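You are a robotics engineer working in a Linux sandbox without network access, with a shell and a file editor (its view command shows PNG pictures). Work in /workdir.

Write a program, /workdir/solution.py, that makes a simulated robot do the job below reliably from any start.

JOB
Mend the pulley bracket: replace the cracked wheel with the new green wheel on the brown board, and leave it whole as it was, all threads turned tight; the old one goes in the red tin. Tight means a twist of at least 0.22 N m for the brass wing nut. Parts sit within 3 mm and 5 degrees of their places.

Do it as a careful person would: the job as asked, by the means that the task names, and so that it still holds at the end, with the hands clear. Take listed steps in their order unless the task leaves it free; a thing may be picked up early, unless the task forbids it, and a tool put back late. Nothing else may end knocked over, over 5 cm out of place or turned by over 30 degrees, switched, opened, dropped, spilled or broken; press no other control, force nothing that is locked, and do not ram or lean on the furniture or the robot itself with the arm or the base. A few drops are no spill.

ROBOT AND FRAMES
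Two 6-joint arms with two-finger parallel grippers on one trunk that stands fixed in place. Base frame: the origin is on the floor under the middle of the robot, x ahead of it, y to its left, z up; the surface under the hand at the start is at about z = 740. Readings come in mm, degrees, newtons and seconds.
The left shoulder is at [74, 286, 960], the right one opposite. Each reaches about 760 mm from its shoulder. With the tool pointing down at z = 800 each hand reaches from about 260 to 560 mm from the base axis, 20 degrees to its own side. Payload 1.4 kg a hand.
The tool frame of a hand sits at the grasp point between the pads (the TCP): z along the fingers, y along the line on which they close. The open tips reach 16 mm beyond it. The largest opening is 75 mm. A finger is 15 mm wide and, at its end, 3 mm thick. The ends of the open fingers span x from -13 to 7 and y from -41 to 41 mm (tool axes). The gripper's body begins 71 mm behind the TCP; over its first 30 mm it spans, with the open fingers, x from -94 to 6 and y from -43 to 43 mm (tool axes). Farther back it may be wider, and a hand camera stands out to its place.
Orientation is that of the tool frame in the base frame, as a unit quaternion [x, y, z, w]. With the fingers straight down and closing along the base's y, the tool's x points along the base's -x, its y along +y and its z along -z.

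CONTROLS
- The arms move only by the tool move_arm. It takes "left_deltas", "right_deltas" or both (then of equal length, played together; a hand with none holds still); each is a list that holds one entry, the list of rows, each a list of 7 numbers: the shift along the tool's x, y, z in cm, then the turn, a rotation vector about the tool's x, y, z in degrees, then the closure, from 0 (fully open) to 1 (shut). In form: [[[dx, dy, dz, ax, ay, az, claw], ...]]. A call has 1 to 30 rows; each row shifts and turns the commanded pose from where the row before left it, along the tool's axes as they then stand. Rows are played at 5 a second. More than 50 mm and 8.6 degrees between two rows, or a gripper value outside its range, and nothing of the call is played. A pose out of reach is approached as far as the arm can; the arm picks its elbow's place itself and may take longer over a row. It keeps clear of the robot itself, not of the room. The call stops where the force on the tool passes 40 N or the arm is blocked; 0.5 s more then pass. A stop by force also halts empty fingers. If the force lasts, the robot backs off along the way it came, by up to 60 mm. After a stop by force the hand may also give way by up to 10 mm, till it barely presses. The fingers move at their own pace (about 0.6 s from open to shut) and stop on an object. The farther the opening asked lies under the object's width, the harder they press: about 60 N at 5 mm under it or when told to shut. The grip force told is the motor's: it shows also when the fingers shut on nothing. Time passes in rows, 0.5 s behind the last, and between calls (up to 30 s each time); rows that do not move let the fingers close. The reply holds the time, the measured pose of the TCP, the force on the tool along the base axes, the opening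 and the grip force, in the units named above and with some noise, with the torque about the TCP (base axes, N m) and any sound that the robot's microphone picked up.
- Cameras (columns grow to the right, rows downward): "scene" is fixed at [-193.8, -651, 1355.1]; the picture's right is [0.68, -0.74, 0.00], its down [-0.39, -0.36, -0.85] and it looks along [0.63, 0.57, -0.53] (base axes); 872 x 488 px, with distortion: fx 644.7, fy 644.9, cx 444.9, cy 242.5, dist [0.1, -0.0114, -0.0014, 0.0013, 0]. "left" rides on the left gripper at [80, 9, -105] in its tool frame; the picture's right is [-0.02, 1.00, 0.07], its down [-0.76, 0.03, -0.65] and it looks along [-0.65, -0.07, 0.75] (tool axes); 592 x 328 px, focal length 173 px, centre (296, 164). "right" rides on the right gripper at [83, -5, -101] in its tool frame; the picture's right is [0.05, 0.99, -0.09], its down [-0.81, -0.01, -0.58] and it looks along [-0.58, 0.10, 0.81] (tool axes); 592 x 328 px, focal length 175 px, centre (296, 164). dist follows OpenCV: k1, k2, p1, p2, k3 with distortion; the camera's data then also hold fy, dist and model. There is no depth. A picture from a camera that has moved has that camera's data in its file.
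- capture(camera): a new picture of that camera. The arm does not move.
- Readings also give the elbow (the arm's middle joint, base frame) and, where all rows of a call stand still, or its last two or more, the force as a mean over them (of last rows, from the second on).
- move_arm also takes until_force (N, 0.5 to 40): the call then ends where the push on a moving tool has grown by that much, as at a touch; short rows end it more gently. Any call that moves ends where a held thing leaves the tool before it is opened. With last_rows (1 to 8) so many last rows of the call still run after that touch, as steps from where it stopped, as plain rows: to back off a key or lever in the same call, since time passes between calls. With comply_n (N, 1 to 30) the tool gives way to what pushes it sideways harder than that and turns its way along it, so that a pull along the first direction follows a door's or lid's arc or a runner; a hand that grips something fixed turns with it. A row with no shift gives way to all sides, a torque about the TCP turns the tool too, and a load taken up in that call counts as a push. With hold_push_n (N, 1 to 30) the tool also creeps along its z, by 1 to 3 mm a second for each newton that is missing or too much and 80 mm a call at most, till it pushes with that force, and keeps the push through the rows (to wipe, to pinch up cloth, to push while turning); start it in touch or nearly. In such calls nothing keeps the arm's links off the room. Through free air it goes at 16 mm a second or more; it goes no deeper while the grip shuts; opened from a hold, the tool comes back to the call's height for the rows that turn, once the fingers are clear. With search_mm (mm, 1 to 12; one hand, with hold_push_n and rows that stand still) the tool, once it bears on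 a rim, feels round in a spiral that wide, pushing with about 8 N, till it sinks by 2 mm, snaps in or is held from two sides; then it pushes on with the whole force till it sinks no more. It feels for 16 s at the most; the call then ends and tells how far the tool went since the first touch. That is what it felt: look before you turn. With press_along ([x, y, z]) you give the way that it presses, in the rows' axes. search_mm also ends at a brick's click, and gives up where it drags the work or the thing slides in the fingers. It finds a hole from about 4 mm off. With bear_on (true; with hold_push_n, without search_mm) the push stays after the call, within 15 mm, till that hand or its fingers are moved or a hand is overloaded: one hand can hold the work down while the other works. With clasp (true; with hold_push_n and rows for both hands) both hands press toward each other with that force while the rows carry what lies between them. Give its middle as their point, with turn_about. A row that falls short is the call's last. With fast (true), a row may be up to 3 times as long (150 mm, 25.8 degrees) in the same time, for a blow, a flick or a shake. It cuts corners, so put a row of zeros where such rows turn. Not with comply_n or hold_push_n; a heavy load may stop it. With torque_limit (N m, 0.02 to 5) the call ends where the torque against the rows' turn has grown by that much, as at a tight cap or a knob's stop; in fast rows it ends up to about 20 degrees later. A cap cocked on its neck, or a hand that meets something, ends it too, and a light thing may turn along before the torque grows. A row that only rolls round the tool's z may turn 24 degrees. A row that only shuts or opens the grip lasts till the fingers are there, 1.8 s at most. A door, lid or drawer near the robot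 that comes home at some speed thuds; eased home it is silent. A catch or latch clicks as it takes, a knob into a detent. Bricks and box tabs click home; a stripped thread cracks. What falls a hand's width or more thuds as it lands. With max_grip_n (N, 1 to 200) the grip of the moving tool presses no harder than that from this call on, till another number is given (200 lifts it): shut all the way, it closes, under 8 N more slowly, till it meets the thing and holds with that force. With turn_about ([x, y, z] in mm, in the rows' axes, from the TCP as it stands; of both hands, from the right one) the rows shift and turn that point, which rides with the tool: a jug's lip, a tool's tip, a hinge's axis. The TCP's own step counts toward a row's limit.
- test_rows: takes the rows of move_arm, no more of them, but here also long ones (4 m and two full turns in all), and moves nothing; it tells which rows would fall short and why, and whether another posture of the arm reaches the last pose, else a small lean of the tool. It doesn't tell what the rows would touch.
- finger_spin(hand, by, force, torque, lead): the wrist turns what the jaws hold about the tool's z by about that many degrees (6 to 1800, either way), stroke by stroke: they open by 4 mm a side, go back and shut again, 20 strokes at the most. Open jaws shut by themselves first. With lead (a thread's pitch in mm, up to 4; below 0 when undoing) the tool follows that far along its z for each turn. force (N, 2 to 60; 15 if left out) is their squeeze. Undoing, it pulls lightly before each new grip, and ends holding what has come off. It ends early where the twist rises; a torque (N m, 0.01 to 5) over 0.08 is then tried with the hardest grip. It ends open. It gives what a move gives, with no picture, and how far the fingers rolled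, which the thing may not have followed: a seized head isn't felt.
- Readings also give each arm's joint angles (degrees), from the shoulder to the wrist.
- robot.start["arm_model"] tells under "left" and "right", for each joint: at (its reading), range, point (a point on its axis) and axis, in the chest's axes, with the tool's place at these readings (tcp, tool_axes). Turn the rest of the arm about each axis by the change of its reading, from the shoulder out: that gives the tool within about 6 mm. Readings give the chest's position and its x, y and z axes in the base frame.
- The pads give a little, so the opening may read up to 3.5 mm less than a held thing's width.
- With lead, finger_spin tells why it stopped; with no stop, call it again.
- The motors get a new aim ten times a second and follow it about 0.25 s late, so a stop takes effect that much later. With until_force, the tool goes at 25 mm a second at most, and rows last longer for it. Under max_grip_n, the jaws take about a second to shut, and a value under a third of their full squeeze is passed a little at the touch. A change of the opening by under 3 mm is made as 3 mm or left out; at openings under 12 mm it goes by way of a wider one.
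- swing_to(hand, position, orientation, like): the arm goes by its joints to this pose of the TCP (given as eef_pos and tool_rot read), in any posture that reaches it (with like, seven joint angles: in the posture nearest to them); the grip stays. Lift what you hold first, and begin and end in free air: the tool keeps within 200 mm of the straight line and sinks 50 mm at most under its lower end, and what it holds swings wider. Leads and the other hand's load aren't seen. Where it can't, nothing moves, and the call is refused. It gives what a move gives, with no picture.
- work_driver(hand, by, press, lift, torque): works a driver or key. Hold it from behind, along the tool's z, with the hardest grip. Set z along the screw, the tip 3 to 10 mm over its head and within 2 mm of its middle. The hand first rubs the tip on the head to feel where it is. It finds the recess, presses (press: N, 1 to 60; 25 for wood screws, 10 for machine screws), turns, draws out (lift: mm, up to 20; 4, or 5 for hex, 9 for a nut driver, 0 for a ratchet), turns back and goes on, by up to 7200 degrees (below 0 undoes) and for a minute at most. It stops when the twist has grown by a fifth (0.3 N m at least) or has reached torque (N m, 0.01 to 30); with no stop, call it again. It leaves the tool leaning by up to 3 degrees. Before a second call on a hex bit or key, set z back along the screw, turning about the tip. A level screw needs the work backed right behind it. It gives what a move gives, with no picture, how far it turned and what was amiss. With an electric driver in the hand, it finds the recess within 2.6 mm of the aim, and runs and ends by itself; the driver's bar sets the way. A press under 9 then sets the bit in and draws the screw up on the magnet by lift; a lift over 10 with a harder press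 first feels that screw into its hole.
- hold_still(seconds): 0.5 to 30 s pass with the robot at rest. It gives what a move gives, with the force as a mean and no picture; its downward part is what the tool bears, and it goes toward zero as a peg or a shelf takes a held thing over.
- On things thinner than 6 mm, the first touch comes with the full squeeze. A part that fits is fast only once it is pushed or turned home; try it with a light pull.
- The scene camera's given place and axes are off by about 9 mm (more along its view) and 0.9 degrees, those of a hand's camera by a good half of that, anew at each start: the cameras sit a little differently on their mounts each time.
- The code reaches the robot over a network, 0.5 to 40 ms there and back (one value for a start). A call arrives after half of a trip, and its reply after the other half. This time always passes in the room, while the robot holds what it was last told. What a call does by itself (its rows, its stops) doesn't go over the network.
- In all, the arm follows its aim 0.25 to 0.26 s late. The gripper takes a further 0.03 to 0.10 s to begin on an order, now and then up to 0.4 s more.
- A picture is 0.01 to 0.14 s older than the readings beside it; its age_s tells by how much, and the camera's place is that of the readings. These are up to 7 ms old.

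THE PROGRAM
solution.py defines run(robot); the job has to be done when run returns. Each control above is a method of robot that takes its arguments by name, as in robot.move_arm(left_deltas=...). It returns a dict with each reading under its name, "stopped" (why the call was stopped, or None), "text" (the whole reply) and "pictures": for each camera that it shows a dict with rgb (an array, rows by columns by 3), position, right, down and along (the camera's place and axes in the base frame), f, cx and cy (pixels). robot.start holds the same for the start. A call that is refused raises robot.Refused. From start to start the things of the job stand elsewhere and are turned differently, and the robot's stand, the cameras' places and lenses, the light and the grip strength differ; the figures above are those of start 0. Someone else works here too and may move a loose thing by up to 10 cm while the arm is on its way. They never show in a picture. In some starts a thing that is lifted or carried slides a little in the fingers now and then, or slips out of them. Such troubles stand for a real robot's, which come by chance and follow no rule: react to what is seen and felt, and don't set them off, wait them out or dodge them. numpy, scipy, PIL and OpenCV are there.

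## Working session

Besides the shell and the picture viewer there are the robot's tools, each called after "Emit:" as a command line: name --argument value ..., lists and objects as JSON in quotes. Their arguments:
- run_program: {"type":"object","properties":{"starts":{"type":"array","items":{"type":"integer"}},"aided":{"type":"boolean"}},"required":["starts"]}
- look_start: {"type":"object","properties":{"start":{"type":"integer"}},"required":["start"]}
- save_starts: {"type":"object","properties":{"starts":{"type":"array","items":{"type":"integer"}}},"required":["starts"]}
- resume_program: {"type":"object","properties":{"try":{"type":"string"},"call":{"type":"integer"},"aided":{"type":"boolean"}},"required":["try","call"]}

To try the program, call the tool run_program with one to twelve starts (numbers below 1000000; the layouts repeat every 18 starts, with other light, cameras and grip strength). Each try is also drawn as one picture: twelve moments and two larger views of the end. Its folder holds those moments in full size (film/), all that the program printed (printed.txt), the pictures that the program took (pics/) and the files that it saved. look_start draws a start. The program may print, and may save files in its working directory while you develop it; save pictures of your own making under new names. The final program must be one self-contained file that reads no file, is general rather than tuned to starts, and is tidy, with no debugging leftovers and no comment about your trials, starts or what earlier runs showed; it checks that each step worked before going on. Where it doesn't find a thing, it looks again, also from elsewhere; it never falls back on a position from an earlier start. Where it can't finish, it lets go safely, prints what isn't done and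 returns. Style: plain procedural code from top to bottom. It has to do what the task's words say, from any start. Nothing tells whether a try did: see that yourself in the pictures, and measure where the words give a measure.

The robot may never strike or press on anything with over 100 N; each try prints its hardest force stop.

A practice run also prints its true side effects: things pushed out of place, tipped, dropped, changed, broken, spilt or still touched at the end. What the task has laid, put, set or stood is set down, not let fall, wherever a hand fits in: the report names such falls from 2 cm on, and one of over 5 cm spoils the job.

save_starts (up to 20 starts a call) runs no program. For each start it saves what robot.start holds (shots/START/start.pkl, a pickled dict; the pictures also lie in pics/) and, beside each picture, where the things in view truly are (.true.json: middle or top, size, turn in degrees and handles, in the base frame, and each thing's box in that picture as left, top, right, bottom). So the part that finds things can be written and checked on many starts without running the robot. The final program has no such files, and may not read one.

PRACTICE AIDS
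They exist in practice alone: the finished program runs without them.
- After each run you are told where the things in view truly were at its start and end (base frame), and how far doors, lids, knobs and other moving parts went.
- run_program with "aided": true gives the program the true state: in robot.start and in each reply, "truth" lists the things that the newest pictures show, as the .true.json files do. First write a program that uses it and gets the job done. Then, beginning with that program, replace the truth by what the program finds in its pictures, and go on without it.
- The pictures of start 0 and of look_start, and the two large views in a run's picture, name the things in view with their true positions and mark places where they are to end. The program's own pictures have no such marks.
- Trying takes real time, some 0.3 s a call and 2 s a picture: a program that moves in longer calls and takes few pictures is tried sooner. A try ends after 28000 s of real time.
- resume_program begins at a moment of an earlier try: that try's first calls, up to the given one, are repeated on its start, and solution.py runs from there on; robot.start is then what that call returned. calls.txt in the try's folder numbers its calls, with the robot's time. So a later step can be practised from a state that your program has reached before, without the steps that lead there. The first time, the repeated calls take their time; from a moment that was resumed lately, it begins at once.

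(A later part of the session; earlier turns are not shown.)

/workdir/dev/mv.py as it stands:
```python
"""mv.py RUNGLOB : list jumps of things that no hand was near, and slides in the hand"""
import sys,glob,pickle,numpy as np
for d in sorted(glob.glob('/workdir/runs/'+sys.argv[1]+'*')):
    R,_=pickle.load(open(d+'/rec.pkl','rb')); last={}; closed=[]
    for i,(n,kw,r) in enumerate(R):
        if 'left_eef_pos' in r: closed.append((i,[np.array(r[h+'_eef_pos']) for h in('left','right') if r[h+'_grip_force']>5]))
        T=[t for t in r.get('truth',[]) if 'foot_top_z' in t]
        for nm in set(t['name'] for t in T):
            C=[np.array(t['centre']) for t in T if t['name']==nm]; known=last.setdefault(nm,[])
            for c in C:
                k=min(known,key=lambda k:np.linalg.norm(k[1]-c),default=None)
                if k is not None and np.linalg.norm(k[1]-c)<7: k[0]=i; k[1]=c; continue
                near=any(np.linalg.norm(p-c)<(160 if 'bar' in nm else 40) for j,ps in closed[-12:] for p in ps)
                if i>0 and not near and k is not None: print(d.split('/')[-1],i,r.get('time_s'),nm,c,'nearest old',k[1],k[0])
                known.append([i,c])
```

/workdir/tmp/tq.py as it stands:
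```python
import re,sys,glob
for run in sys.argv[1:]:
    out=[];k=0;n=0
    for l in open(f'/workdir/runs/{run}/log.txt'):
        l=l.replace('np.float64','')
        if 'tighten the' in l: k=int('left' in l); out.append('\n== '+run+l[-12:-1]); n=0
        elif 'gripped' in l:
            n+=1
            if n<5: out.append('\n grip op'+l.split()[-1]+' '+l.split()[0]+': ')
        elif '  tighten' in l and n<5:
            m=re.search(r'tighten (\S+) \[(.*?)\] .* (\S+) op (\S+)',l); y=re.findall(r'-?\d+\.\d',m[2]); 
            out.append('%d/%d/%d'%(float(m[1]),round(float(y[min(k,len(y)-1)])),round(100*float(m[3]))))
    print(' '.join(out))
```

```bash
cd /workdir && cat dev/src/e_parts* dev/src/f_handle*
```

```text
# ---------------------------------------------------------------- where the parts are

def in_tin(place):
    tin = parts["tin"]
    return tin["at"] == "board" and np.all(np.abs(apply(inverse(tin["pose"]), place)[:2]) < TIN_INSIDE)


def floor_at(place, rim=0.0):
    """Height of the board, or beside it of the table."""
    on_board = (BOARD_X[0] - rim < place[0] < BOARD_X[1] + rim
                and BOARD_Y[0] - rim < place[1] < BOARD_Y[1] + rim)
    return 0.0 if on_board else TABLE


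def things_beside(view, name):
    """The bracket and all other known parts, in the camera's frame."""
    back = inverse(view["pose"])
    return [("bracket", back)] + [(part["kind"], back @ pose_of(other))
                                  for other, part in parts.items()
                                  if other not in (name, "tin") and part["at"] != "lost"]


def fit_part(view, name, pose, slack, about=None, reaches=(4, 2.5, 2)):
    """Fit one part to a view; the slack counts along and about the axes of 'about'."""
    about = pose if about is None else about
    inner = inverse(about) @ pose
    found, share, count = fit_edges(view, [(parts[name]["kind"], inner)],
                                    inverse(view["pose"]) @ about, np.array(slack, float),
                                    things_beside(view, name), reaches)
    return view["pose"] @ found @ inner, share, count


def refit(view, name, pose, slack, about=None):
    """Like fit_part; a nut's thin wings are also tried a little turned."""
    yaws = range(-12, 13, 6) if parts[name]["kind"] == "nut" else [0]
    return max((fit_part(view, name, pose @ upright(0, 0, 0, yaw), slack, about) for yaw in yaws),
               key=merit)


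def lying_slack(pose, way):
    level = floor_at(pose[:3, 3], -8) == 0 and tilt(pose) < 2
    return (way, way, 0.05, 0.1, 0.1, 3 * way) if level else (way, way, 1, 3, 3, 3 * way)


def see(view, name):
    """Refit a part that lies loose. False if it is no longer there."""
    part = parts[name]
    pose, share, count = refit(view, name, part["pose"], lying_slack(part["pose"], 3))
    note("see", name, "%.2f %d" % (share, count), told(name, pose))  #DEV
    if not view["sure"] or share < (0.3 if part["kind"] == "cap" else 0.55) or count < 8:
        return False
    part["pose"] = pose
    return True


def colour_mask(view, colour):
    """Pixels of a colour, judged against the brown of the board."""
    ground = np.mgrid[-140:-30:10, -440:440:10, 0:1].reshape(3, -1).T
    pixels = pixels_of(view, ground)
    shades = np.log(cv2.GaussianBlur(view["rgb"], (0, 0), 0.8) + 8)
    x, y = pixels[in_sight(view, pixels)].astype(int).T
    board = np.median(shades[y, x], axis=0) if len(x) > 20 else np.log([170, 120, 95])
    red, green, blue = np.moveaxis(shades - board, 2, 0)
    return {"green": green_mask(view),
            "red": (red - green > 0.35) & (green - blue < 0.25),
            "brass": (green - blue > 0.32) & (red - green > -0.15),
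            "black": (red + 2.5 * (red - blue) < -1.2) & (red < -0.35) & (red - green > -0.4),
            "cream": (2 * green - red - blue > 0.18) & (np.abs(red - green + 0.2) < 0.17),
            "steel": (red - blue < -0.25) & (red > -0.2) & (green - blue < 0)}[colour]


def patches(view, name):
    """Rims of the largest patches that have the part's colour and belong to nothing known.

    With each comes a mask of the rim pixels beside which something may cover the part."""
    known = [apply(pose, body["corners"]) for kind, pose in things_beside(view, name)
             for body in SHAPES[kind][kind == "bracket":]]
    blocked = np.pad((view["hidden"] | silhouette(view, known, 1))[1:-1, 1:-1], 1, constant_values=1)
    mask = (colour_mask(view, parts[name]["colour"]) & (blocked == 0)).astype(np.uint8)
    mask = cv2.morphologyEx(mask, cv2.MORPH_CLOSE, np.ones((3, 3), np.uint8))
    rims = cv2.findContours(mask, cv2.RETR_EXTERNAL, cv2.CHAIN_APPROX_NONE)[0]
    blocked = cv2.dilate(blocked, np.ones((5, 5), np.uint8))
    return [(rim[:, 0], blocked[rim[:, 0, 1], rim[:, 0, 0]] > 0)
            for rim in sorted(rims, key=cv2.contourArea)[-4:] if cv2.contourArea(rim) > 25]


def lying_pose(kind, x, y, yaw):
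    """How a part lies at a place; a wheel may lean on the board's far edge."""
    over = x - BOARD_X[1]
    if kind == "wheel" and 0 < over < 22:
        slope = -TABLE / (26 + over)
        return frame(turn("y", np.degrees(np.arcsin(slope))), (x, y, -over * slope))
    return upright(x, y, floor_at((x, y)), yaw)


def fit_patch(view, kind, rim, cut, yaw):
    """The lying pose at which a part's shape spans the patch, and how many pixels it is off."""
    corners = np.vstack([body["corners"] for body in SHAPES[kind]])
    ways = np.array([turn("z", angle)[:2, 0] for angle in range(0, 360, 15)]).T
    spans, open_ended = (rim @ ways).max(axis=0), cut[(rim @ ways).argmax(axis=0)]

    def misfit(place):
        over = (pixels_of(view, apply(lying_pose(kind, *place), corners)) @ ways).max(axis=0) - spans
        return np.where(open_ended & (over > 0), 0.1 * over, over)

    middle = on_level(view, rim.mean(axis=0), corners[:, 2].mean())[0]
    result = least_squares(misfit, [*middle[:2], yaw], loss="soft_l1", max_nfev=20)
    return lying_pose(kind, *result.x), np.abs(result.fun).mean()


def spot(view, name):
    """Find a loose part anywhere in a view."""
    part = parts[name]
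    yaws = [0] if part["kind"] in ("wheel", "cap") else range(0, 180, 45)
    guesses = [fit_patch(view, part["kind"], rim, cut, yaw)
               for rim, cut in patches(view, name) for yaw in yaws]
    fits = [fit_part(view, name, pose, lying_slack(pose, 2)) for pose, off in guesses if off < 2.5]
    pose, share, count = max(fits, key=merit, default=(None, 0, 0))
    note("spot", name, np.round([g[1] for g in guesses], 1), "%.2f %d" % (share, count), told(name, pose) if fits else "")  #DEV
    if not view["sure"] or share < 0.6 or count < 12:
        return False
    part.update(at="board", pose=pose)
    return True


def search(name):
    """Look over the board for a part, first where it was last."""
    part = parts[name]
    part["at"] = "lost"
    stations = [(hand, np.array([x, SIDE[hand] * y, 125.0])) for hand in HANDS
                for x in (-70, -150, 10) for y in (310, 190, 60)]
    stations.sort(key=lambda station: length(station[1] + [50, 0, 0] - part["pose"][:3, 3]))
    for hand, place in stations:
        pose = hand_pose(place, 0, 12)
        if in_reach(hand, pose) and arms[hand]["load"] != "bar":
            travel({hand: pose})
            if spot(look(hand), name):
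                return
    raise Failed(f"the {name} was not found")


def see_load(view):
    """Correct the grip where the part in the fingers has slid."""
    arm = arms[view["hand"]]
    hand = view["pose"] @ inverse(arm["mount"])
    about = upright(*hand[:3, 3], heading(hand[:, 1]) - 90)
    kept = fit_part(view, arm["load"], hand @ arm["grip"], [0.01] * 6, about, reaches=(2,))
    slid = max((fit_part(view, arm["load"], shift(z=-sunk) @ hand @ arm["grip"],
                         (0.7, 0.5, 4, 1, 3, 2), about) for sunk in (0, 4, 8)), key=merit)
    note("load", arm["load"], "%.2f %d %.2f" % (kept[1], kept[2], slid[1]), difference(slid[0], kept[0]).round(1), told(arm["load"], kept[0]))  #DEV
    if slid[1] > max(kept[1] + 0.3, 0.55):
        arm["grip"] = inverse(hand) @ slid[0]


def count_turn(nut, by):
    nut["pose"] = nut["pose"] @ upright(0, 0, PITCH * by / 360, by)
    nut["pose"][2, 3] = np.clip(nut["pose"][2, 3], NUT_SEAT, THREAD_TOP)


def see_nut(hand):
    """Check the counted turns of a nut against its picture. Gives the heading of its wings."""
    name, view = hand + " nut", look(hand, learn=False)
    fits = [fit_part(view, name, upright(0, SIDE[hand] * STUD_Y, z, yaw), (0.3, 0.3, 3, 0.5, 0.5, 15))
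            for z in np.linspace(NUT_SEAT, THREAD_TOP, 3) for yaw in range(0, 180, 6)]
    pose, share, _ = max(fits, key=merit)
    note("nut", "%.2f" % share, told(name, pose), parts[name]["pose"][2, 3], heading(parts[name]["pose"][:, 0]))  #DEV
    if share < 0.5:
        raise Failed(f"the {name} is not seen on its stud")
    nut = parts[name]
    count_turn(nut, wrap(heading(pose[:, 0]) - heading(nut["pose"][:, 0]), 180))
    nut["pose"][2, 3] = np.clip(nut["pose"][2, 3], pose[2, 3] - 2.5, pose[2, 3] + 2.5)
    return heading(pose[:, 1])


# ---------------------------------------------------------------- taking and placing parts

def work_heading(hand, place):
    return float(np.clip(bearing_to(hand, place), -45, 45))


def grasp_pose(hand, name, goal=None):
    """How the hand takes a part so that it can also bring it to the goal; None if it cannot."""
    kind, pose = parts[name]["kind"], parts[name]["pose"]
    inner = [0, SIDE[hand] * BAR_GRASP_Y * (kind == "bar"), GRASPS[kind][0]]
    place = apply(pose, inner)
    place[2] = max(place[2], floor_at(place, 15) + TIP)
    yaw = 0 if kind == "cap" and parts[name]["at"] == "bracket" else work_heading(hand, place)
    if kind in ("nut", "bar"):
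        wanted = -90 * SIDE[hand] if kind == "bar" else yaw
        yaw = wanted + wrap(heading(pose[:, 1]) - wanted, 180)
    stations = [(np.r_[place[:2], CLEAR], yaw)]
    if goal is not None:
        there = yaw if kind == "bar" else work_heading(hand, goal) - HUB_FLAT * (kind == "nut")
        stations.append((np.r_[goal[0], goal[1] + inner[1], CLEAR], there))
    lean = least_lean(hand, stations, BAR_LEANS if kind == "bar" else LEANS)
    return None if lean is None else hand_pose(place, yaw, *lean)


def grasp_poses(hands, name, goal):
    poses = {hand: grasp_pose(hand, name, goal) for hand in hands}
    if any(pose is None for pose in poses.values()):
        raise Failed(f"the {name} is out of reach")
    return poses


def reach_for(hands, name, goal):
    """Bring the open fingers round a part, looking on the way whether it is still there."""
    part = parts[name]
    for _ in range(5):
        if part["at"] == "lost":
            search(name)
        for hand in hands:
            arms[hand]["gap"] = GRASPS[part["kind"]][2]
        for height in (26, 0):
            travel(raised(grasp_poses(hands, name, goal), height))
            views = [look(hand) for hand in hands]
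            if part["at"] != "bracket" and not all([see(view, name) for view in views]):
                part["at"] = "lost"
                move(at_least({hand: where(hand) for hand in hands}, CLEAR))
                break
            settle(raised(grasp_poses(hands, name, goal), height), 1.6 if height else 1.1)
        else:
            return grasp_poses(hands, name, goal)
    raise Failed(f"the {name} could not be reached")


def grip(hands, name, squeeze):
    """Shut the fingers on a part; they open again if they do not find its width."""
    _, width, opening = GRASPS[parts[name]["kind"]]
    set_fingers(hands, 0, squeeze)
    if any(abs(arms[hand]["opening"] + 1 - width) > 3.5 for hand in hands):
        set_fingers(hands, opening)
        raise Failed(f"the fingers missed the {name}")


def close_on(hands, name):
    """Grip the part between the fingers and note how it sits there."""
    part = parts[name]
    grip(hands, name, 40)
    for hand in hands:
        view = look(hand, learn=False)
        seen = view["pose"] @ inverse(arms[hand]["mount"])
        about = frame(part["pose"][:3, :3], seen[:3, 3])
        pose, share, _ = refit(view, name, part["pose"], lying_slack(part["pose"], 2), about)
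        arms[hand]["grip"] = inverse(seen) @ (pose if share > 0.55 else part["pose"])
        note("grip", name, arms[hand]["opening"], "%.2f" % share, told(name, pose), (pose[:3, 3] - seen[:3, 3]).round(1))  #DEV
    for hand in hands:
        arms[hand]["load"] = name
    part["at"] = "hand"


def let_go(name, pose, at):
    hands = holders(name)
    set_fingers(hands, GRASPS[parts[name]["kind"]][2])
    for hand in hands:
        arms[hand]["load"] = None
    parts[name].update(at=at, pose=pose)


def check_hold(name):
    width = GRASPS[parts[name]["kind"]][1]
    if any(arms[hand]["opening"] < width - 6 for hand in holders(name)):
        raise Failed(f"the {name} slipped out of the fingers")


def carrying_poses(name, place, yaw=None):
    """Poses of the hands at which the part that they hold stands upright at the place."""
    poses = {}
    for hand in holders(name):
        loose = inverse(arms[hand]["grip"])
        wanted = work_heading(hand, place) if yaw is None else yaw
        spin = 0 if name == "bar" else wanted + 90 - heading(loose[:, 1])
        poses[hand] = upright(*place, spin) @ loose
    return poses


def carry(name, place, yaw=None):
    """Bring a held part over a place in free air, and true it up by eye."""
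    travel(raised(carrying_poses(name, place, yaw), 10))
    for rise in (10, 0):
        check_hold(name)
        for hand in holders(name):
            see_load(look(hand))
        poses = carrying_poses(name, place, yaw)
        if rise:
            move(poses, speed=50)
        settle(poses, 0.5)
    return poses


def resting_place(name, hand):
    """Where on the board a part is kept while it is off the bracket."""
    x, y = RESTING_PLACES[parts[name]["kind"]]
    return x, SIDE[hand] * y, 0


def lay(name, place, yaw=None):
    """Set a held part down, feeling for the surface."""
    poses = carrying_poses(name, place, yaw)
    travel(raised(poses, 14))
    check_hold(name)
    for hand in poses:
        look(hand)
    note("lay", name, told(name, pose_of(name)))  #DEV
    move(raised(poses, 5), speed=50)
    poses, met = push(raised(poses, 5), -12, 3.5, step=2)
    check_hold(name)
    if len(met) < len(poses):
        raise Failed(f"the {name} did not come to rest")
    rest = pose_of(name)
    move(raised(poses, 1))
    let_go(name, upright(*rest[:2, 3], place[2], heading(rest[:, 0])), "board")
    move(raised(poses, 35))
    if not any(see(look(hand), name) for hand in poses):
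        search(name)


def thread_on(name, y, top, seat, yaw=None):
    """Lower a held part over the pin that ends at the height top, down to its seat."""
    aside = [(0, 0), (0, 0)] + [r * turn("z", a)[:2, 0] for r in (1.5, 3) for a in range(0, 360, 60)]
    for dx, dy in aside:
        start = carry(name, (dx, y + dy, top + 3), yaw)
        poses, _ = push(start, seat - top - 6, 7)
        check_hold(name)
        heights = [(where(hand) @ arms[hand]["grip"] @ shift(y=poses[hand][1, 3] - y))[2, 3]
                   for hand in poses]
        note("thread", name, dx, dy, np.round(heights, 1), told(name, pose_of(name)))  #DEV
        if max(heights) < seat + 2.5:
            return poses
        move(start, speed=50)
    raise Failed(f"the {name} would not go on")
```

```bash
cd /workdir && cat dev/src/g_job*; cat dev/build.sh dev/x1.py dev/x2.py
```

```text
# ---------------------------------------------------------------- caps

def hold_down(hand):
    """Press the shut fingertips on the middle of the keeper bar, clear of the other wrist."""
    places = [(0, SIDE[hand] * y, NUT_SEAT + TIP) for y in range(-15, 50, 5)]
    poses = [hand_pose(place, 0 if lean == 15 else bearing_to(hand, place), lean)
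             for place in places for lean in (15, *range(35, 59, 2))]
    wrist = -WRIST_TO_TCP - PINCH
    other = apply(arms[OTHER[hand]]["read"], wrist)
    pose = next((pose for pose in poses if in_reach(hand, shift(z=55) @ pose)
                 and length((apply(aim_for(hand, pose), wrist) - other)[:2]) > 152), None)
    if pose is None:
        raise Failed("the bracket cannot be held down")
    arms[hand]["gap"] = 0
    for height in (20, 4):
        travel(raised({hand: pose}, height))
        look(hand)
    settle(raised({hand: pose}, 4), 1.2)
    pose = push(raised({hand: pose}, 2), -6, 3, step=2)[0][hand]
    for force in range(8, 45, 4):
        glide({hand: loaded_aim(hand, pose, force)}, speed=50)
        strain = length(difference(arms[hand]["aim"], arms[hand]["read"])[3:])
        if arms[hand]["force"][2] > 21 or strain > 17:
            break
    st(hand, "hold", force)  #DEV
    if arms[hand]["force"][2] < 10:
        raise Failed("the bracket is not held down")
    return pose


def remove_cap(hand):
    name, place = hand + " cap", resting_place(hand + " cap", hand)
    seated = parts[name]["at"] == "bracket"
    poses = reach_for([hand], name, place)
    if seated:
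        resting = {OTHER[hand]: hold_down(OTHER[hand])}
    close_on([hand], name)
    if seated:
        for rise in range(3, 22, 3):
            move(raised(poses, rise))
            st(hand, "pull", rise, truth("line br"))  #DEV
            lifted, stuck = where(hand)[2, 3] - poses[hand][2, 3], arms[hand]["force"][2] < -5
            if lifted > 8:
                break
        if stuck:
            move(poses, speed=30)
            let_go(name, parts[name]["pose"], "bracket")
            raise Failed(f"the {name} would not come off")
        move(resting, raised(resting, 20), speed=80)
        go_home(OTHER[hand])
    lay(name, place)


def fit_cap(hand):
    name, y = hand + " cap", SIDE[hand] * STUD_Y
    on_stud, snaps = parts[name]["at"] == "bracket", state["snaps"]
    poses = reach_for([hand], name, (0, y))
    close_on([hand], name)
    if not on_stud:
        poses = thread_on(name, y, STUD_TOP, CAP_SEAT + 2)
    set_fingers([hand], 0)
    for _ in range(20):
        if state["snaps"] > snaps or arms[hand]["force"][2] > 33:
            break
        poses = raised(poses, -2)
        move(poses)
        st(hand, "  cap", told(name, pose_of(name)))  #DEV
    poses = {hand: frame(poses[hand][:3, :3], where(hand)[:3, 3] + [0, 0, 2])}
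    move(poses)
    let_go(name, shift(0, y, CAP_SEAT), "bracket")
    move(raised(poses, 30))
    pose, share, _ = fit_part(look(hand), name, shift(0, y, CAP_SEAT), (0.2, 0.2, 4, 0.5, 0.5, 1))
    note("capped", share, told(name, pose))  #DEV
    if state["snaps"] == snaps and (share < 0.6 or pose[2, 3] > CAP_SEAT + 0.7):
        raise Failed(f"the {name} did not snap home")


# ---------------------------------------------------------------- wing nuts

def fork_pose(hand, angle, z):
    """The hand astride its stud, turned by angle from the middle of its roll."""
    middle, outward = arms[hand]["fork"]
    return frame(outward @ hand_pose((0, 0, 0), middle + angle, 15)[:3, :3],
                 (0, SIDE[hand] * STUD_Y, z))


def set_up_fork(hand, sense):
    """Find how the hand must slant to turn about its stud, and true the turn up by eye."""
    arm = arms[hand]
    bearing = bearing_to(hand, (0, SIDE[hand] * STUD_Y))
    for slant in range(16):
        arm["fork"] = bearing + arm["errors"][8], turn("ZYZ", [bearing, -slant, -bearing])
        if all(in_reach(hand, fork_pose(hand, angle, FORK_UP)) for angle in (-SWING, 0, SWING)):
            break
    note("fork", slant)  #DEV
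    arm["gap"], rests = FORK_GAP, []
    for angle in (85 * sense, 0, -85 * sense):
        travel({hand: fork_pose(hand, angle, FORK_UP + 6)}, FORK_UP if rests else CLEAR)
        look(hand)
        rests.append(arm["rest"])
    arm["rest"] = np.mean(rests, axis=0)


def hand_angle(hand):
    return wrap(heading(where(hand)[:, 1]) - 90 - arms[hand]["fork"][0])


def wing_angle(hand):
    return wrap(see_nut(hand) - arms[hand]["fork"][0], 180)


def stroke(hand, wings, by):
    """Straddle the nut and push its wings round from one angle by up to half a turn."""
    nut, sense = parts[hand + " nut"], np.sign(by)
    step = 25.1 if abs(by) > 200 else 10.0
    start = np.clip(wings, -SWING, SWING)
    end = np.clip(wings + by + sense * PLAY[sense], -SWING, SWING)
    by = end - sense * PLAY[sense] - wings
    z = nut["pose"][2, 3] + 12.5
    now = hand_angle(hand)
    path = [(angle, z + 22) for angle in np.linspace(now, start, int(abs(start - now) / 23.5) + 2)[1:]]
    path += [(start, z + 10)]
    path += [(angle, z) for angle in np.linspace(start, end, min(int(abs(end - start) / step) + 2, 27 - len(path)))]
    path += [(end, z), (end - 17 * sense, z + 6), (end - 17 * sense, z + 22)]
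    if not play({hand: [aim_for(hand, fork_pose(hand, *point)) for point in path]}):
        raise Failed(f"the fingers caught on the {hand} nut")
    count_turn(nut, by)
    return by


def spin(hand, wings, by):
    """Turn the free-running nut stroke by stroke; above 0 undoes it."""
    sense = np.sign(by)
    while by * sense > 15:
        wings = wrap(wings + 45 * sense, 180) - 45 * sense
        done = stroke(hand, wings, by)
        wings, by = wings + done, by - done


def reach_round_nut(hand, angles, clear):
    """Lower the fingers round the nut at the first angle. Gives the poses for all the angles."""
    place = apply(parts[hand + " nut"]["pose"], [0, 0, GRASPS["nut"][0]])
    yaws = arms[hand]["fork"][0] + np.array(angles)
    lean = least_lean(hand, [(np.r_[place[:2], clear], yaw) for yaw in yaws[[0, -1]]])
    if lean is None:
        raise Failed(f"the {hand} nut is out of reach")
    turning = [{hand: hand_pose(place, yaw, *lean)} for yaw in yaws]
    move(raised(turning[0], 24), turning[0])
    look(hand)
    settle(turning[0], 1.0)
    return turning


def remove_nut(hand):
    name, place = hand + " nut", resting_place(hand + " nut", hand)
    if parts[name]["at"] != "bracket":
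        reach_for([hand], name, place)
        close_on([hand], name)
        return lay(name, place)
    set_up_fork(hand, 1)
    for _ in range(4):
        wings = wing_angle(hand)
        to_go = 360 * (THREAD_TOP - parts[name]["pose"][2, 3]) / PITCH
        spin(hand, wings, 180 * max(np.ceil(to_go / 180 + 0.5), 2) - wings)
        poses, = reach_round_nut(hand, [wing_angle(hand)], CLEAR)
        close_on([hand], name)
        if not push(poses, 6, 6)[1]:
            move(at_least(poses, CLEAR), speed=60)
            return lay(name, place)
        move(poses)
        let_go(name, parts[name]["pose"], "bracket")
        arms[hand]["gap"] = FORK_GAP
        move(raised(poses, 24))
    raise Failed(f"the {name} would not come off")


def twist(hand):
    """The twist with which the hand turns clockwise, as a mean of several readings."""
    readings = [arms[hand]["torque"][2]]
    for _ in range(3):
        play({hand: [arms[hand]["aim"]]})
        readings.append(arms[hand]["torque"][2])
    return np.mean(readings)


def tighten(hand, wings):
    """Grip the nut's hub and turn it on, as far as the wrist goes. True once it is tight."""
    first = wrap(wings + HUB_FLAT - 15, 180) + 15
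    angles = np.arange(first, max(first - 75, -90), -2.0)
    turning = reach_round_nut(hand, angles, FORK_UP - 8)
    grip([hand], hand + " nut", 200)
    st(hand, "gripped", wings, first, truth("nut"))  #DEV
    play({hand: [aim_for(hand, poses[hand]) for poses in turning[1::2]]}, torque_limit=0.15)
    tight = False
    for index in np.nonzero(angles < hand_angle(hand))[0]:
        move(turning[index])
        st(hand, "  tighten", angles[index], [t[3] for t in truth("nut")])  #DEV
        tight = arms[hand]["torque"][2] > TIGHT and twist(hand) > TIGHT
        if tight:
            break
    eased = turning[np.abs(angles - hand_angle(hand) - 1).argmin()]
    count_turn(parts[hand + " nut"], hand_angle(hand) - first)
    move(eased)
    set_fingers([hand], FORK_GAP)
    move(raised(eased, 24))
    return tight


def fit_nut(hand):
    name, y = hand + " nut", SIDE[hand] * STUD_Y
    if parts[name]["at"] != "bracket":
        reach_for([hand], name, (0, y))
        close_on([hand], name)
        poses = thread_on(name, y, STUD_TOP, THREAD_TOP, bearing_to(hand, (0, y)) - HUB_FLAT)
        let_go(name, upright(0, y, THREAD_TOP, heading(pose_of(name)[:, 0])), "bracket")
        move(at_least(poses, FORK_UP))
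    set_up_fork(hand, -1)
    for _ in range(20):
        wings = wing_angle(hand)
        to_go = 360 * (parts[name]["pose"][2, 3] - NUT_SEAT) / PITCH
        if to_go > 75:
            spin(hand, wings, -min(to_go - 35, 1260))
        elif tighten(hand, wings):
            return
    raise Failed(f"the {name} did not come tight")


# ---------------------------------------------------------------- bar and wheels

def remove_bar():
    place = resting_place("bar", "left")
    poses = reach_for(HANDS, "bar", place)
    close_on(HANDS, "bar")
    if push(poses, 9, 9)[1]:
        move(poses)
        let_go("bar", parts["bar"]["pose"], "bracket")
        raise Failed("the bar would not lift")
    move(at_least(poses, CLEAR), speed=50)
    lay("bar", place)


def fit_bar():
    reach_for(HANDS, "bar", (0, 0))
    close_on(HANDS, "bar")
    poses = thread_on("bar", 0, STUD_TOP, BAR_SEAT)
    let_go("bar", shift(0, 0, BAR_SEAT), "bracket")
    move(at_least(poses, CLEAR))
    go_home(*HANDS)


def fetch_wheel(name, hand, goal):
    """Get a wheel into this hand, by way of the other hand and the board if it lies too far."""
    if parts[name]["at"] == "lost":
        search(name)
    first = hand if grasp_pose(hand, name, goal) is not None else OTHER[hand]
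    if first != hand or tilt(parts[name]["pose"]) > 4:
        place = resting_place(name, hand)
        go_home(OTHER[first])
        reach_for([first], name, place)
        close_on([first], name)
        lay(name, place)
    go_home(OTHER[hand])
    reach_for([hand], name, goal)
    close_on([hand], name)


def bin_old_wheel():
    name, tin = "cracked wheel", parts["tin"]
    if parts[name]["at"] == "lost":
        search(name)
    if not in_tin(parts[name]["pose"][:3, 3]):
        fetch_wheel(name, "left", tin["pose"][:3, 3])
    for _ in range(4):
        place = tin["pose"][:3, 3] + [0, 0, TIN_FLOOR]
        straight = work_heading("left", place)
        yaw = straight + np.clip(wrap(heading(tin["pose"][:, 1]) - straight, 180), -25, 25)
        if holders(name):
            travel(carrying_poses(name, place + [0, 0, 40], yaw))
        if not see(look("left"), "tin"):
            search("tin")
        elif not holders(name):
            break
        elif length(tin["pose"][:2, 3] - place[:2]) < 4:
            lay(name, tin["pose"][:3, 3] + [0, 0, TIN_FLOOR], yaw)
    if holders(name) or not in_tin(parts[name]["pose"][:3, 3]):
        raise Failed("the cracked wheel is not in the tin")
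    go_home("left")


def fit_new_wheel():
    y = state["axle"]
    far = least_lean("right", [((0, y, CLEAR), work_heading("right", (0, y)))]) is None
    hand = "left" if far else "right"
    fetch_wheel("new wheel", hand, (0, y))
    thread_on("new wheel", y, AXLE_TOP, WHEEL_SEAT)
    let_go("new wheel", shift(0, y, WHEEL_SEAT), "bracket")
    go_home(hand)


# ---------------------------------------------------------------- the job

def start_up(robot):
    state.update(robot=robot, snaps=0)
    for hand in HANDS:
        arms[hand] = {"gap": FULL_OPENING, "load": None, "rest": np.zeros(6), "sightings": []}
    take_readings(robot.start)
    things = [("bar", "bar", "steel", "bracket", (0, 0, BAR_SEAT)),
              ("tin", "tin", "red", "lost", (0, BOARD_Y[1], 0)),
              ("new wheel", "wheel", "green", "lost", (0, BOARD_Y[0], 0))]
    things += [(f"wheel {y}", "wheel", "green", "bracket", (0, y, WHEEL_SEAT)) for y in AXLES]
    for hand in HANDS:
        arms[hand]["aim"] = arms[hand]["read"]
        things += [(hand + " cap", "cap", "black", "bracket", (0, SIDE[hand] * STUD_Y, CAP_SEAT)),
                   (hand + " nut", "nut", "brass", "bracket", (0, SIDE[hand] * STUD_Y, NUT_SEAT))]
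    for name, kind, colour, at, place in things:
        parts[name] = {"kind": kind, "colour": colour, "at": at, "pose": shift(*place)}


def survey():
    """Find the bracket with both hands, tell which wheel is cracked, find the tin and new wheel."""
    greens = []
    for hand in HANDS:
        find_bracket(hand)
        for place, yaw, lean in (((-60, 140, 100), -45, 12), ((-50, 120, 110), 0, 20)):
            travel({hand: hand_pose(np.multiply(place, [1, SIDE[hand], 1]), SIDE[hand] * yaw, lean)})
            view = look(hand)
            tops = np.array([[(-19, y + along, WHEEL_SEAT + 16) for along in (-8, 0, 8)] for y in AXLES])
            greens.append(sample(green_mask(view).astype(np.float32), pixels_of(view, tops)).mean(axis=1))
        search("tin" if hand == "left" else "new wheel")
    odd = [y for y, green in zip(AXLES, np.max(greens, axis=0)) if green < 0.5]
    note("greens", np.array(greens).tolist())  #DEV
    if len(odd) != 1:
        raise Failed("the cracked wheel was not made out")
    state["axle"] = odd[0]
    parts["cracked wheel"] = {**parts.pop(f"wheel {odd[0]}"), "colour": "cream"}


STEPS = [("find the parts", survey),
         ("pull the right cap off", remove_cap, "right"),
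         ("pull the left cap off", remove_cap, "left"),
         ("undo the right nut", remove_nut, "right"),
         ("undo the left nut", remove_nut, "left"),
         ("lift the keeper bar off", remove_bar),
         ("put the cracked wheel in the tin", bin_old_wheel),
         ("fit the new wheel", fit_new_wheel),
         ("put the keeper bar back", fit_bar),
         ("tighten the right nut", fit_nut, "right"),
         ("tighten the left nut", fit_nut, "left"),
         ("push the right cap on", fit_cap, "right"),
         ("push the left cap on", fit_cap, "left")]


def recover():
    """After a mishap: set down what is still held, and take both hands clear."""
    for hand in HANDS:
        name = arms[hand]["load"]
        if name is not None:
            try:
                check_hold(name)
                lay(name, resting_place(name, hand))
            except Failed:
                if holders(name):
                    let_go(name, pose_of(name), "lost")
    move(at_least({hand: where(hand) for hand in HANDS}, CLEAR), speed=60)
    go_home(*HANDS)


def attempt(step, *arguments):
    """Run a step. Gives None, or what went wrong."""
    try:
        step(*arguments)
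    except (Failed, state["robot"].Refused) as trouble:
        note("!!TROUBLE", trouble)  #DEV
        return trouble
    return None


def run(robot):
    start_up(robot)
    for index, (title, *step) in enumerate(STEPS):
        note("=====", title)  #DEV
        for _ in range(4):
            trouble = attempt(*step)
            if trouble is None:
                break
            if index:
                attempt(recover)
        else:
            print(f"Gave up because {trouble}.")
            print("Not done:", ", ".join(title for title, *_ in STEPS[index:]))
            return
        checkpoint()  #DEV
    attempt(go_home, *HANDS)
#!/bin/bash
# build.sh [experiment.py] -> dev build with recorder;  build.sh final -> clean build
cd /workdir
if [ "$1" = final ]; then cat dev/src/*.py | grep -v '#DEV' > solution.py
else cat dev/src/*.py $1 dev/devkit.py > solution.py; fi
python3 -c "import solution"
def st(h,*a):
    A=arms[h]; note(*a,'at',where(h)[:3,3].round(1),'dq',(joints_for(h,A['aim'])-joints_for(h,A['read']))[3:].round(1),'F',A['force'],A['torque'][2],'op',A['opening'])
def told(name,pose):
    k=parts[name]['kind']; key={'new wheel':'green wheel','cracked wheel':'cracked','bar':'keeper','tin':'red tin'}.get(name,k)
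    c=apply(pose,[0,0,{'cap':8.5,'nut':10,'bar':4,'wheel':8,'tin':15}[k]]); s='%s y%.0f t%.0f'%(pose[:3,3].round(1),heading(pose[:,0]),tilt(pose))
    T=truth(key)
    if T:
        t=min(T,key=lambda t:length(t[:3]-c)); s+=' err %s %.0f T%d'%((c-t[:3]).round(1),wrap(heading(pose[:,0])-t[3]+90*(k=='tin'),180)*(k in('nut','bar','tin')),t[4])
    return s
def st(h,*a):
    A=arms[h]; note(*a,'at',where(h)[:3,3].round(1),'dq',(joints_for(h,A['aim'])-joints_for(h,A['read']))[3:].round(1),'F',A['force'],A['torque'][2],'op',A['opening'])
def told(name,pose):
    k=parts[name]['kind']; key={'new wheel':'green wheel','cracked wheel':'cracked','bar':'keeper','tin':'red tin'}.get(name,k)
    c=apply(pose,[0,0,{'cap':8.5,'nut':10,'bar':4,'wheel':8,'tin':15}[k]]); s='%s y%.0f t%.0f'%(pose[:3,3].round(1),heading(pose[:,0]),tilt(pose))
    T=truth(key)
    if T:
        t=min(T,key=lambda t:length(t[:3]-c)); s+=' err %s %.0f T%d'%((c-t[:3]).round(1),wrap(heading(pose[:,0])-t[3]+90*(k=='tin'),180)*(k in('nut','bar','tin')),t[4])
    return s
_row_to=row_to
def row_to(hand,aim):
    d=state.get('drop')
    if d and hand in d['hands']:
        p=to_board(hand,joints_for(hand,aim),arms[hand]['errors'])[:3,3]
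        if length(p[:2]-d['from'][hand][:2])>d['at']: arms[hand]['gap']=d['gap']
    return _row_to(hand,aim)
def lay(name,place,yaw=None):
    poses=carrying_poses(name,place,yaw); hands=list(poses); rng=state['rng']
    D=length((poses[hands[0]]-where(hands[0]))[:2,3]); f=rng.uniform(0.02,0.98)
    state['drop']={'hands':hands if rng.random()<.5 else hands[:1],'from':{h:where(h)[:3,3] for h in hands},'at':f*D,'gap':GRASPS[parts[name]['kind']][1]+5}
    try: travel(at_least(poses,CLEAR))
    except Failed as e: note('cut',e)
    note('DROP',name,f,state['drop']['hands'],truth({'new wheel':'green wheel','cracked wheel':'cracked','bar':'keeper'}.get(name,parts[name]['kind'])))
    state['drop']=None
    for h in hands: look(h)
    let_go(name,pose_of(name),'lost')
def run(robot):
    start_up(robot); state['rng']=np.random.default_rng(int(abs(np.prod(robot.start['left_eef_pos']))))
    for title,*step in STEPS[:6]:
        note('=====',title)
        if attempt(*step): return
    go_home(*HANDS)
    b=truth('keeper')
    if b and b[0][0]<-50:
        fetch_wheel('cracked wheel','left',parts['tin']['pose'][:3,3]); lay('cracked wheel',parts['tin']['pose'][:3,3]); go_home('left')
    reach_for(['right'],'new wheel',(0,-33)); close_on(['right'],'new wheel'); lay('new wheel',(0,-33,30)); go_home('right')
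    checkpoint()
    for hand in HANDS:
        for x,y in [(-70,310),(-70,190),(-70,60),(-150,60),(-150,190),(-150,310),(10,310),(10,190),(10,60)]:
            pose=hand_pose((x,SIDE[hand]*y,125),0,12)
            if in_reach(hand,pose): travel({hand:pose}); look(hand); note('STATION',hand,x,y)
        go_home(hand)
```

```bash
cd /workdir && grep -a -v '^\[[0-9]* [0-9]*s\] look' runs/019_start48/log.txt | sed -n '12,75p' | cut -c1-210; cat dev/devkit.py | head -90
```

```text
[37 40s] hold 32 at [ -6.8 -11.7  31.2] dq [13.   0.4 -0.1] F [ 2.8 -2.8 23.2] -0.01 op 0.00
[39 42s] grip right cap 13.90 0.66 [   0.4 -154.9   55.5] y-0 t0 err [ 0.4 -0.2 -0. ] 0 T1 [  1.9   0.  -11.1]
[40 42s] pull 3 [array([ 0.5,  0.5, 35. , -0.2,  0. ])] at [  -1.2 -154.7   67.3] dq [ 0.4 -0.1 -0. ] F [ 0.3  0.4 -2.9] -0.04 op 13.90
[41 43s] pull 6 [array([ 0.5,  0.5, 35. , -0.2,  0. ])] at [  -0.8 -154.7   68.5] dq [ 0.6 -0.1  0. ] F [ 2.7  0.4 -9. ] 0.04 op 13.90
[42 44s] pull 9 [array([ 0.5,  0.5, 35. , -0.2,  0. ])] at [  -0.7 -154.7   68.9] dq [ 1.1 -0.1  0. ] F [ -1.1  -0.2 -13.4] -0.01 op 13.90
[43 44s]    >> heard: pop
[43 44s] pull 12 [array([-0.5,  0.5, 35. , -0.2,  0. ])] at [  -0.2 -155.    78. ] dq [-0.   0.  -0.1] F [3.6 1.1 0. ] 0.01 op 13.90
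[46 53s]    >> stopped in row 10 (right hand): the held thing left the tool; the commanded pose is now the measured one
[46 53s] !!TROUBLE a move was cut short
[51 58s] spot right cap [1.2] 0.42 9 [ -96.4 -178.1    0. ] y-161 t0 err [ 0.7 -1.7  1.5] -0 T88
[53 59s] spot right cap [2.6 1.1] 0.48 13 [ -97.  -177.6   -0. ] y11 t0 err [ 0.1 -1.2  1.5] -0 T88
[55 61s] spot right cap [ 1.9  1.4 15.5] 0.60 13 [ -96.7 -177.6   -0. ] y109 t0 err [ 0.4 -1.2  1.5] 0 T88
[57 64s] see right cap 0.38 13 [ -96.5 -178.2   -0. ] y109 t0 err [ 0.6 -1.8  1.5] 0 T88
[60 66s] see right cap 0.21 8 [ -96.6 -177.9   -0. ] y109 t0 err [ 0.5 -1.5  1.5] 0 T88
[63 69s] spot right cap [1.] 0.39 8 [ -96.8 -177.8    0. ] y163 t0 err [ 0.3 -1.4  1.5] -0 T88
[65 71s] spot right cap [2.5 1. ] 0.58 15 [ -97.9 -175.7   -0. ] y-58 t0 err [-0.8  0.7  1.5] 0 T88
[67 73s] spot right cap [2.3 1.1] 0.57 12 [ -97.7 -178.1   -0. ] y-90 t0 err [-0.6 -1.7  1.5] 0 T88
[69 76s] spot right cap [ 1.9  1.2 13.8] 0.59 13 [ -97.8 -177.5   -0. ] y91 t0 err [-0.7 -1.1  1.5] 0 T88
[71 79s] spot right cap [1.2] 0.68 20 [ -99.7 -177.3   -0. ] y20 t0 err [-2.6 -0.9  1.5] -0 T88
[73 82s] see right cap 0.52 18 [-100.6 -177.2   -0. ] y19 t0 err [-3.5 -0.8  1.5] -0 T88
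[76 84s] see right cap 0.34 13 [-101.2 -177.4   -0. ] y19 t0 err [-4.1 -1.   1.5] -0 T88
[78 86s] !!TROUBLE the fingers missed the right cap
[82 92s] see right cap 0.42 14 [-101.6 -177.1   -0. ] y19 t0 err [-4.5 -1.7  1.5] -0 T88
[84 93s] see right cap 0.31 12 [-101.5 -176.9   -0. ] y19 t0 err [-4.4 -1.5  1.5] -0 T88
[87 97s] !!TROUBLE the fingers missed the right cap
[91 102s] see right cap 0.36 12 [-101.5 -175.1   -0. ] y19 t0 err [-4.3 -0.7  1.5] -0 T88
[93 104s] see right cap 0.31 12 [-101.9 -175.    -0. ] y19 t0 err [-4.7 -0.6  1.5] -0 T88
[97 108s] !!TROUBLE the fingers missed the right cap
[99 111s] real 136.29 cpu 7.45


# ======== DEV
import pickle as _pk, time as _time, traceback as _tb, zlib as _zl
np.set_printoptions(precision=2, suppress=True, linewidth=220)
REC = []; _LOG = []; VIEWS = []
def note(*a, view=None, pose=None):
    r = state.get("robot")
    _LOG.append("[%d %.0fs] " % (getattr(r, "n", 0), getattr(r, "t", 0)) + " ".join(("%.2f" % x if isinstance(x, float) else str(x)) for x in a))
    if view is not None and pose is not None:
        VIEWS.append((r.n, pose, fixed_things(), np.packbits(view["hidden"])))
def truth(name, k=None):
    W = state["robot"].W; out = []
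    for t in state["robot"].truth or []:
        if name in t["name"] and "foot_top_z" in t:
            out.append(np.r_[apply(inverse(W), t["centre"]), wrap(t["yaw"] + 90 - heading(W[:, 0])), t["tilt"]].round(1))
    return sorted(out, key=lambda o: o[1])
def checkpoint():
    r = state["robot"]
    r.marks[r.n] = _pk.dumps((arms, parts, {k: v for k, v in state.items() if k != "robot"}, r.W)); note("CHECKPOINT", r.n)
class Recorder:
    def __init__(s, robot):
        s.r = robot; s.start = robot.start; s.Refused = robot.Refused; s.n = 0; s.t = 0; s.marks = {}; s.W = None
        s.truth = robot.start.get("truth"); REC.append(("start", {}, dict(robot.start)))
        if s.truth and not robot.start.get("time_s", 1):
            g = lambda n: [t for t in s.truth if t["name"] == n and "centre" in t]
            c = sorted([np.array(t["centre"]) for t in g("thread cap")], key=lambda c: c[1]); o = (c[0] + c[1]) / 2
            s.W = upright(o[0], o[1], g("cracked wheel")[0]["centre"][2] - 14, heading(c[1] - c[0]) - 90)
    def __getattr__(s, name):
        def call(**kw):
            r = getattr(s.r, name)(**kw); s.n += 1; s.t = r.get("time_s", s.t); s.truth = r.get("truth", s.truth); s.last = r
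            REC.append((name, kw, dict(r)))
            odd = [l for l in r["text"].split("\n") if not l.startswith(("left_", "right_", "chest", "time_s", "head", "taken", "left joints", "right joints", "right_mean", "left_mean")) and "stops so far" not in l]
            if odd: note("   >>", " | ".join(odd)[:260])
            return r
        return call
def restore(folder, n):
    a, p, s, W = _pk.loads(_pk.load(open(folder + "/marks.pkl", "rb"))[n])
    arms.update(a); parts.update(p); state.update(s); state["robot"].W = W; state["robot"].n = n
_run = run
def run(robot):
    r = Recorder(robot); state["robot"] = r; t0 = _time.time()
    try:
        _run(r)
    except Exception:
        note(_tb.format_exc()); print(_tb.format_exc()[-600:])
    note("real", _time.time() - t0, "cpu", _time.process_time())
    open("log.txt", "w").write("\n".join(_LOG) + "\n")
    for _, _, rep in REC:
        rep["pictures"] = {c: {k: v for k, v in p.items() if k != "rgb"} for c, p in rep.get("pictures", {}).items()}
    _pk.dump((REC, VIEWS), open("rec.pkl", "wb")); _pk.dump(r.marks, open("marks.pkl", "wb"))
```

```bash
cd /workdir && python3 dev/mv.py 019 | cut -c1-200; python3 dev/sl.py 019 | cut -c1-200; python3 tmp/tq.py 019_start49 019_start50 019_start51 2>&1 | cut -c1-200 | head -20
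```

```text
019_start48 46 52.6 thread cap [ 377. -197.  753.] nearest old [ 474. -180.  810.] 42
019_start49 503 679.9 thread cap [474. 178. 766.] nearest old [421. 146. 766.] 502
019_start50 273 382.3 brass wing nut [352. -85. 767.] nearest old [ 333. -144.  767.] 272
019_start61 228 340.1 green wheel [ 462. -358.  754.] nearest old [ 494. -426.  754.] 227
019_start63 260 369.2 brass wing nut [ 357. -107.  758.] nearest old [344. -79. 758.] 259
019_start48 46 ['stopped in row 10 (right hand): the held thing left the tool; the commanded pose is now the measured one']
019_start48 46 right LOST thread cap 0.0
019_start49 164 left brass wing nut [-1.6  1.1  3.3] op 14.9 14.9 F 36.2 -0.1 tilt 0
019_start49 165 left brass wing nut [ 0.1 -0.1 -4.5] op 14.9 14.9 F 37.0 1.0 tilt 0
019_start49 214 left cracked wheel [-0.1  5.  -4.8] op 50.9 50.9 F 37.0 1.1 tilt 0
019_start49 292 right keeper bar [0.4 0.7 8. ] op 21.6 21.6 F 35.1 -1.5 tilt 2
019_start49 409 left brass wing nut [0.8 1.3 4.3] op 14.9 14.9 F 37.2 0.5 tilt 1
019_start49 539 left thread cap [0.8 0.3 3.6] op 13.9 13.9 F 39.2 -1.7 tilt 1
019_start52 519 left thread cap [1.7 0.4 3.3] op 13.8 13.8 F 58.8 4.7 tilt 0
019_start53 208 left cracked wheel [-0.4  6.4 -3.3] op 49.7 49.7 F 37.2 0.9 tilt 0
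019_start54 84 left thread cap [ 3.  -2.1 -4.5] op 14.0 14.0 F 34.7 1.0 tilt 1
019_start54 166 left brass wing nut [-1.   4.4 -3.3] op 14.8 14.8 F 38.5 0.3 tilt 0
019_start54 531 left thread cap [ 3.6 -6.6  3.5] op 14.0 14.0 F 33.4 -1.1 tilt 0
019_start54 550 left thread cap [2.  1.3 3.2] op 14.0 14.0 F 59.9 0.3 tilt 0
019_start55 81 left thread cap [-3.5 -2.2 -3.2] op 14.0 14.0 F 32.0 1.4 tilt 1
019_start55 221 left cracked wheel [-0.4  4.2 -6.6] op 50.7 50.7 F 34.7 0.0 tilt 1
019_start55 543 left thread cap [2.3 0.8 3.6] op 14.0 14.0 F 58.8 2.1 tilt 0
019_start60 121 right brass wing nut [-3.3  2.4  3.4] op 14.9 14.9 F 34.8 0.1 tilt 1
019_start60 122 right brass wing nut [ 1.   0.1 -4.8] op 14.9 14.9 F 34.4 1.0 tilt 0

== 019_start49e right nut 
 grip op13.90 [379:  -2/130/0 -4/129/10 -6/128/19 -8/126/23 -10/124/28 -12/123/30 -14/121/36 -16/120/36 -18/118/45 -20/117/44 -22/115/44 -24/113/51 
== 019_start49he left nut 
 grip op13.90 [455:  -5/-84/15 -7/-85/13 -9/-87/18 -11/-89/22 -13/-90/31 -15/-92/39 -17/-93/36 -19/-95/40 -21/-96/41 -23/-98/47 -25/-99/60

== 019_start50e right nut 
 grip op13.90 [384:  -2/135/-9 -4/135/14 -6/134/19 -8/132/22 -10/130/24 -12/129/32 -14/127/32 -16/126/35 -18/124/38 -20/122/45 -22/120/48 -24/119/48 -26/117/56 
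== 019_start50he left nut 
 grip op13.90 [461:  -2/95/3 -4/94/25 -6/93/22 -8/91/25 -10/89/34 -12/88/29 -14/86/34 -16/84/36 -18/83/38 -20/81/45 -22/80/44 -24/78/51 -26/76/54

== 019_start51e right nut 
 grip op13.90 [341:  -4/124/-7 -6/124/12 -8/122/15 -10/121/25 -12/119/29 -14/117/27 -16/116/36 -18/114/37 -20/113/51 -22/111/49 -24/110/46 -26/108/50 -28/106/52 -30/105/55 
== 019_start51he left nut 
 grip op13.90 [433:  -1/-98/8 -3/-100/20 -5/-101/22 -7/-103/31 -9/-105/24 -11/-107/30 -13/-109/36 -15/-110/37 -17/-111/40 -19/-113/53 -21/-115/44 -23/-116/53
```

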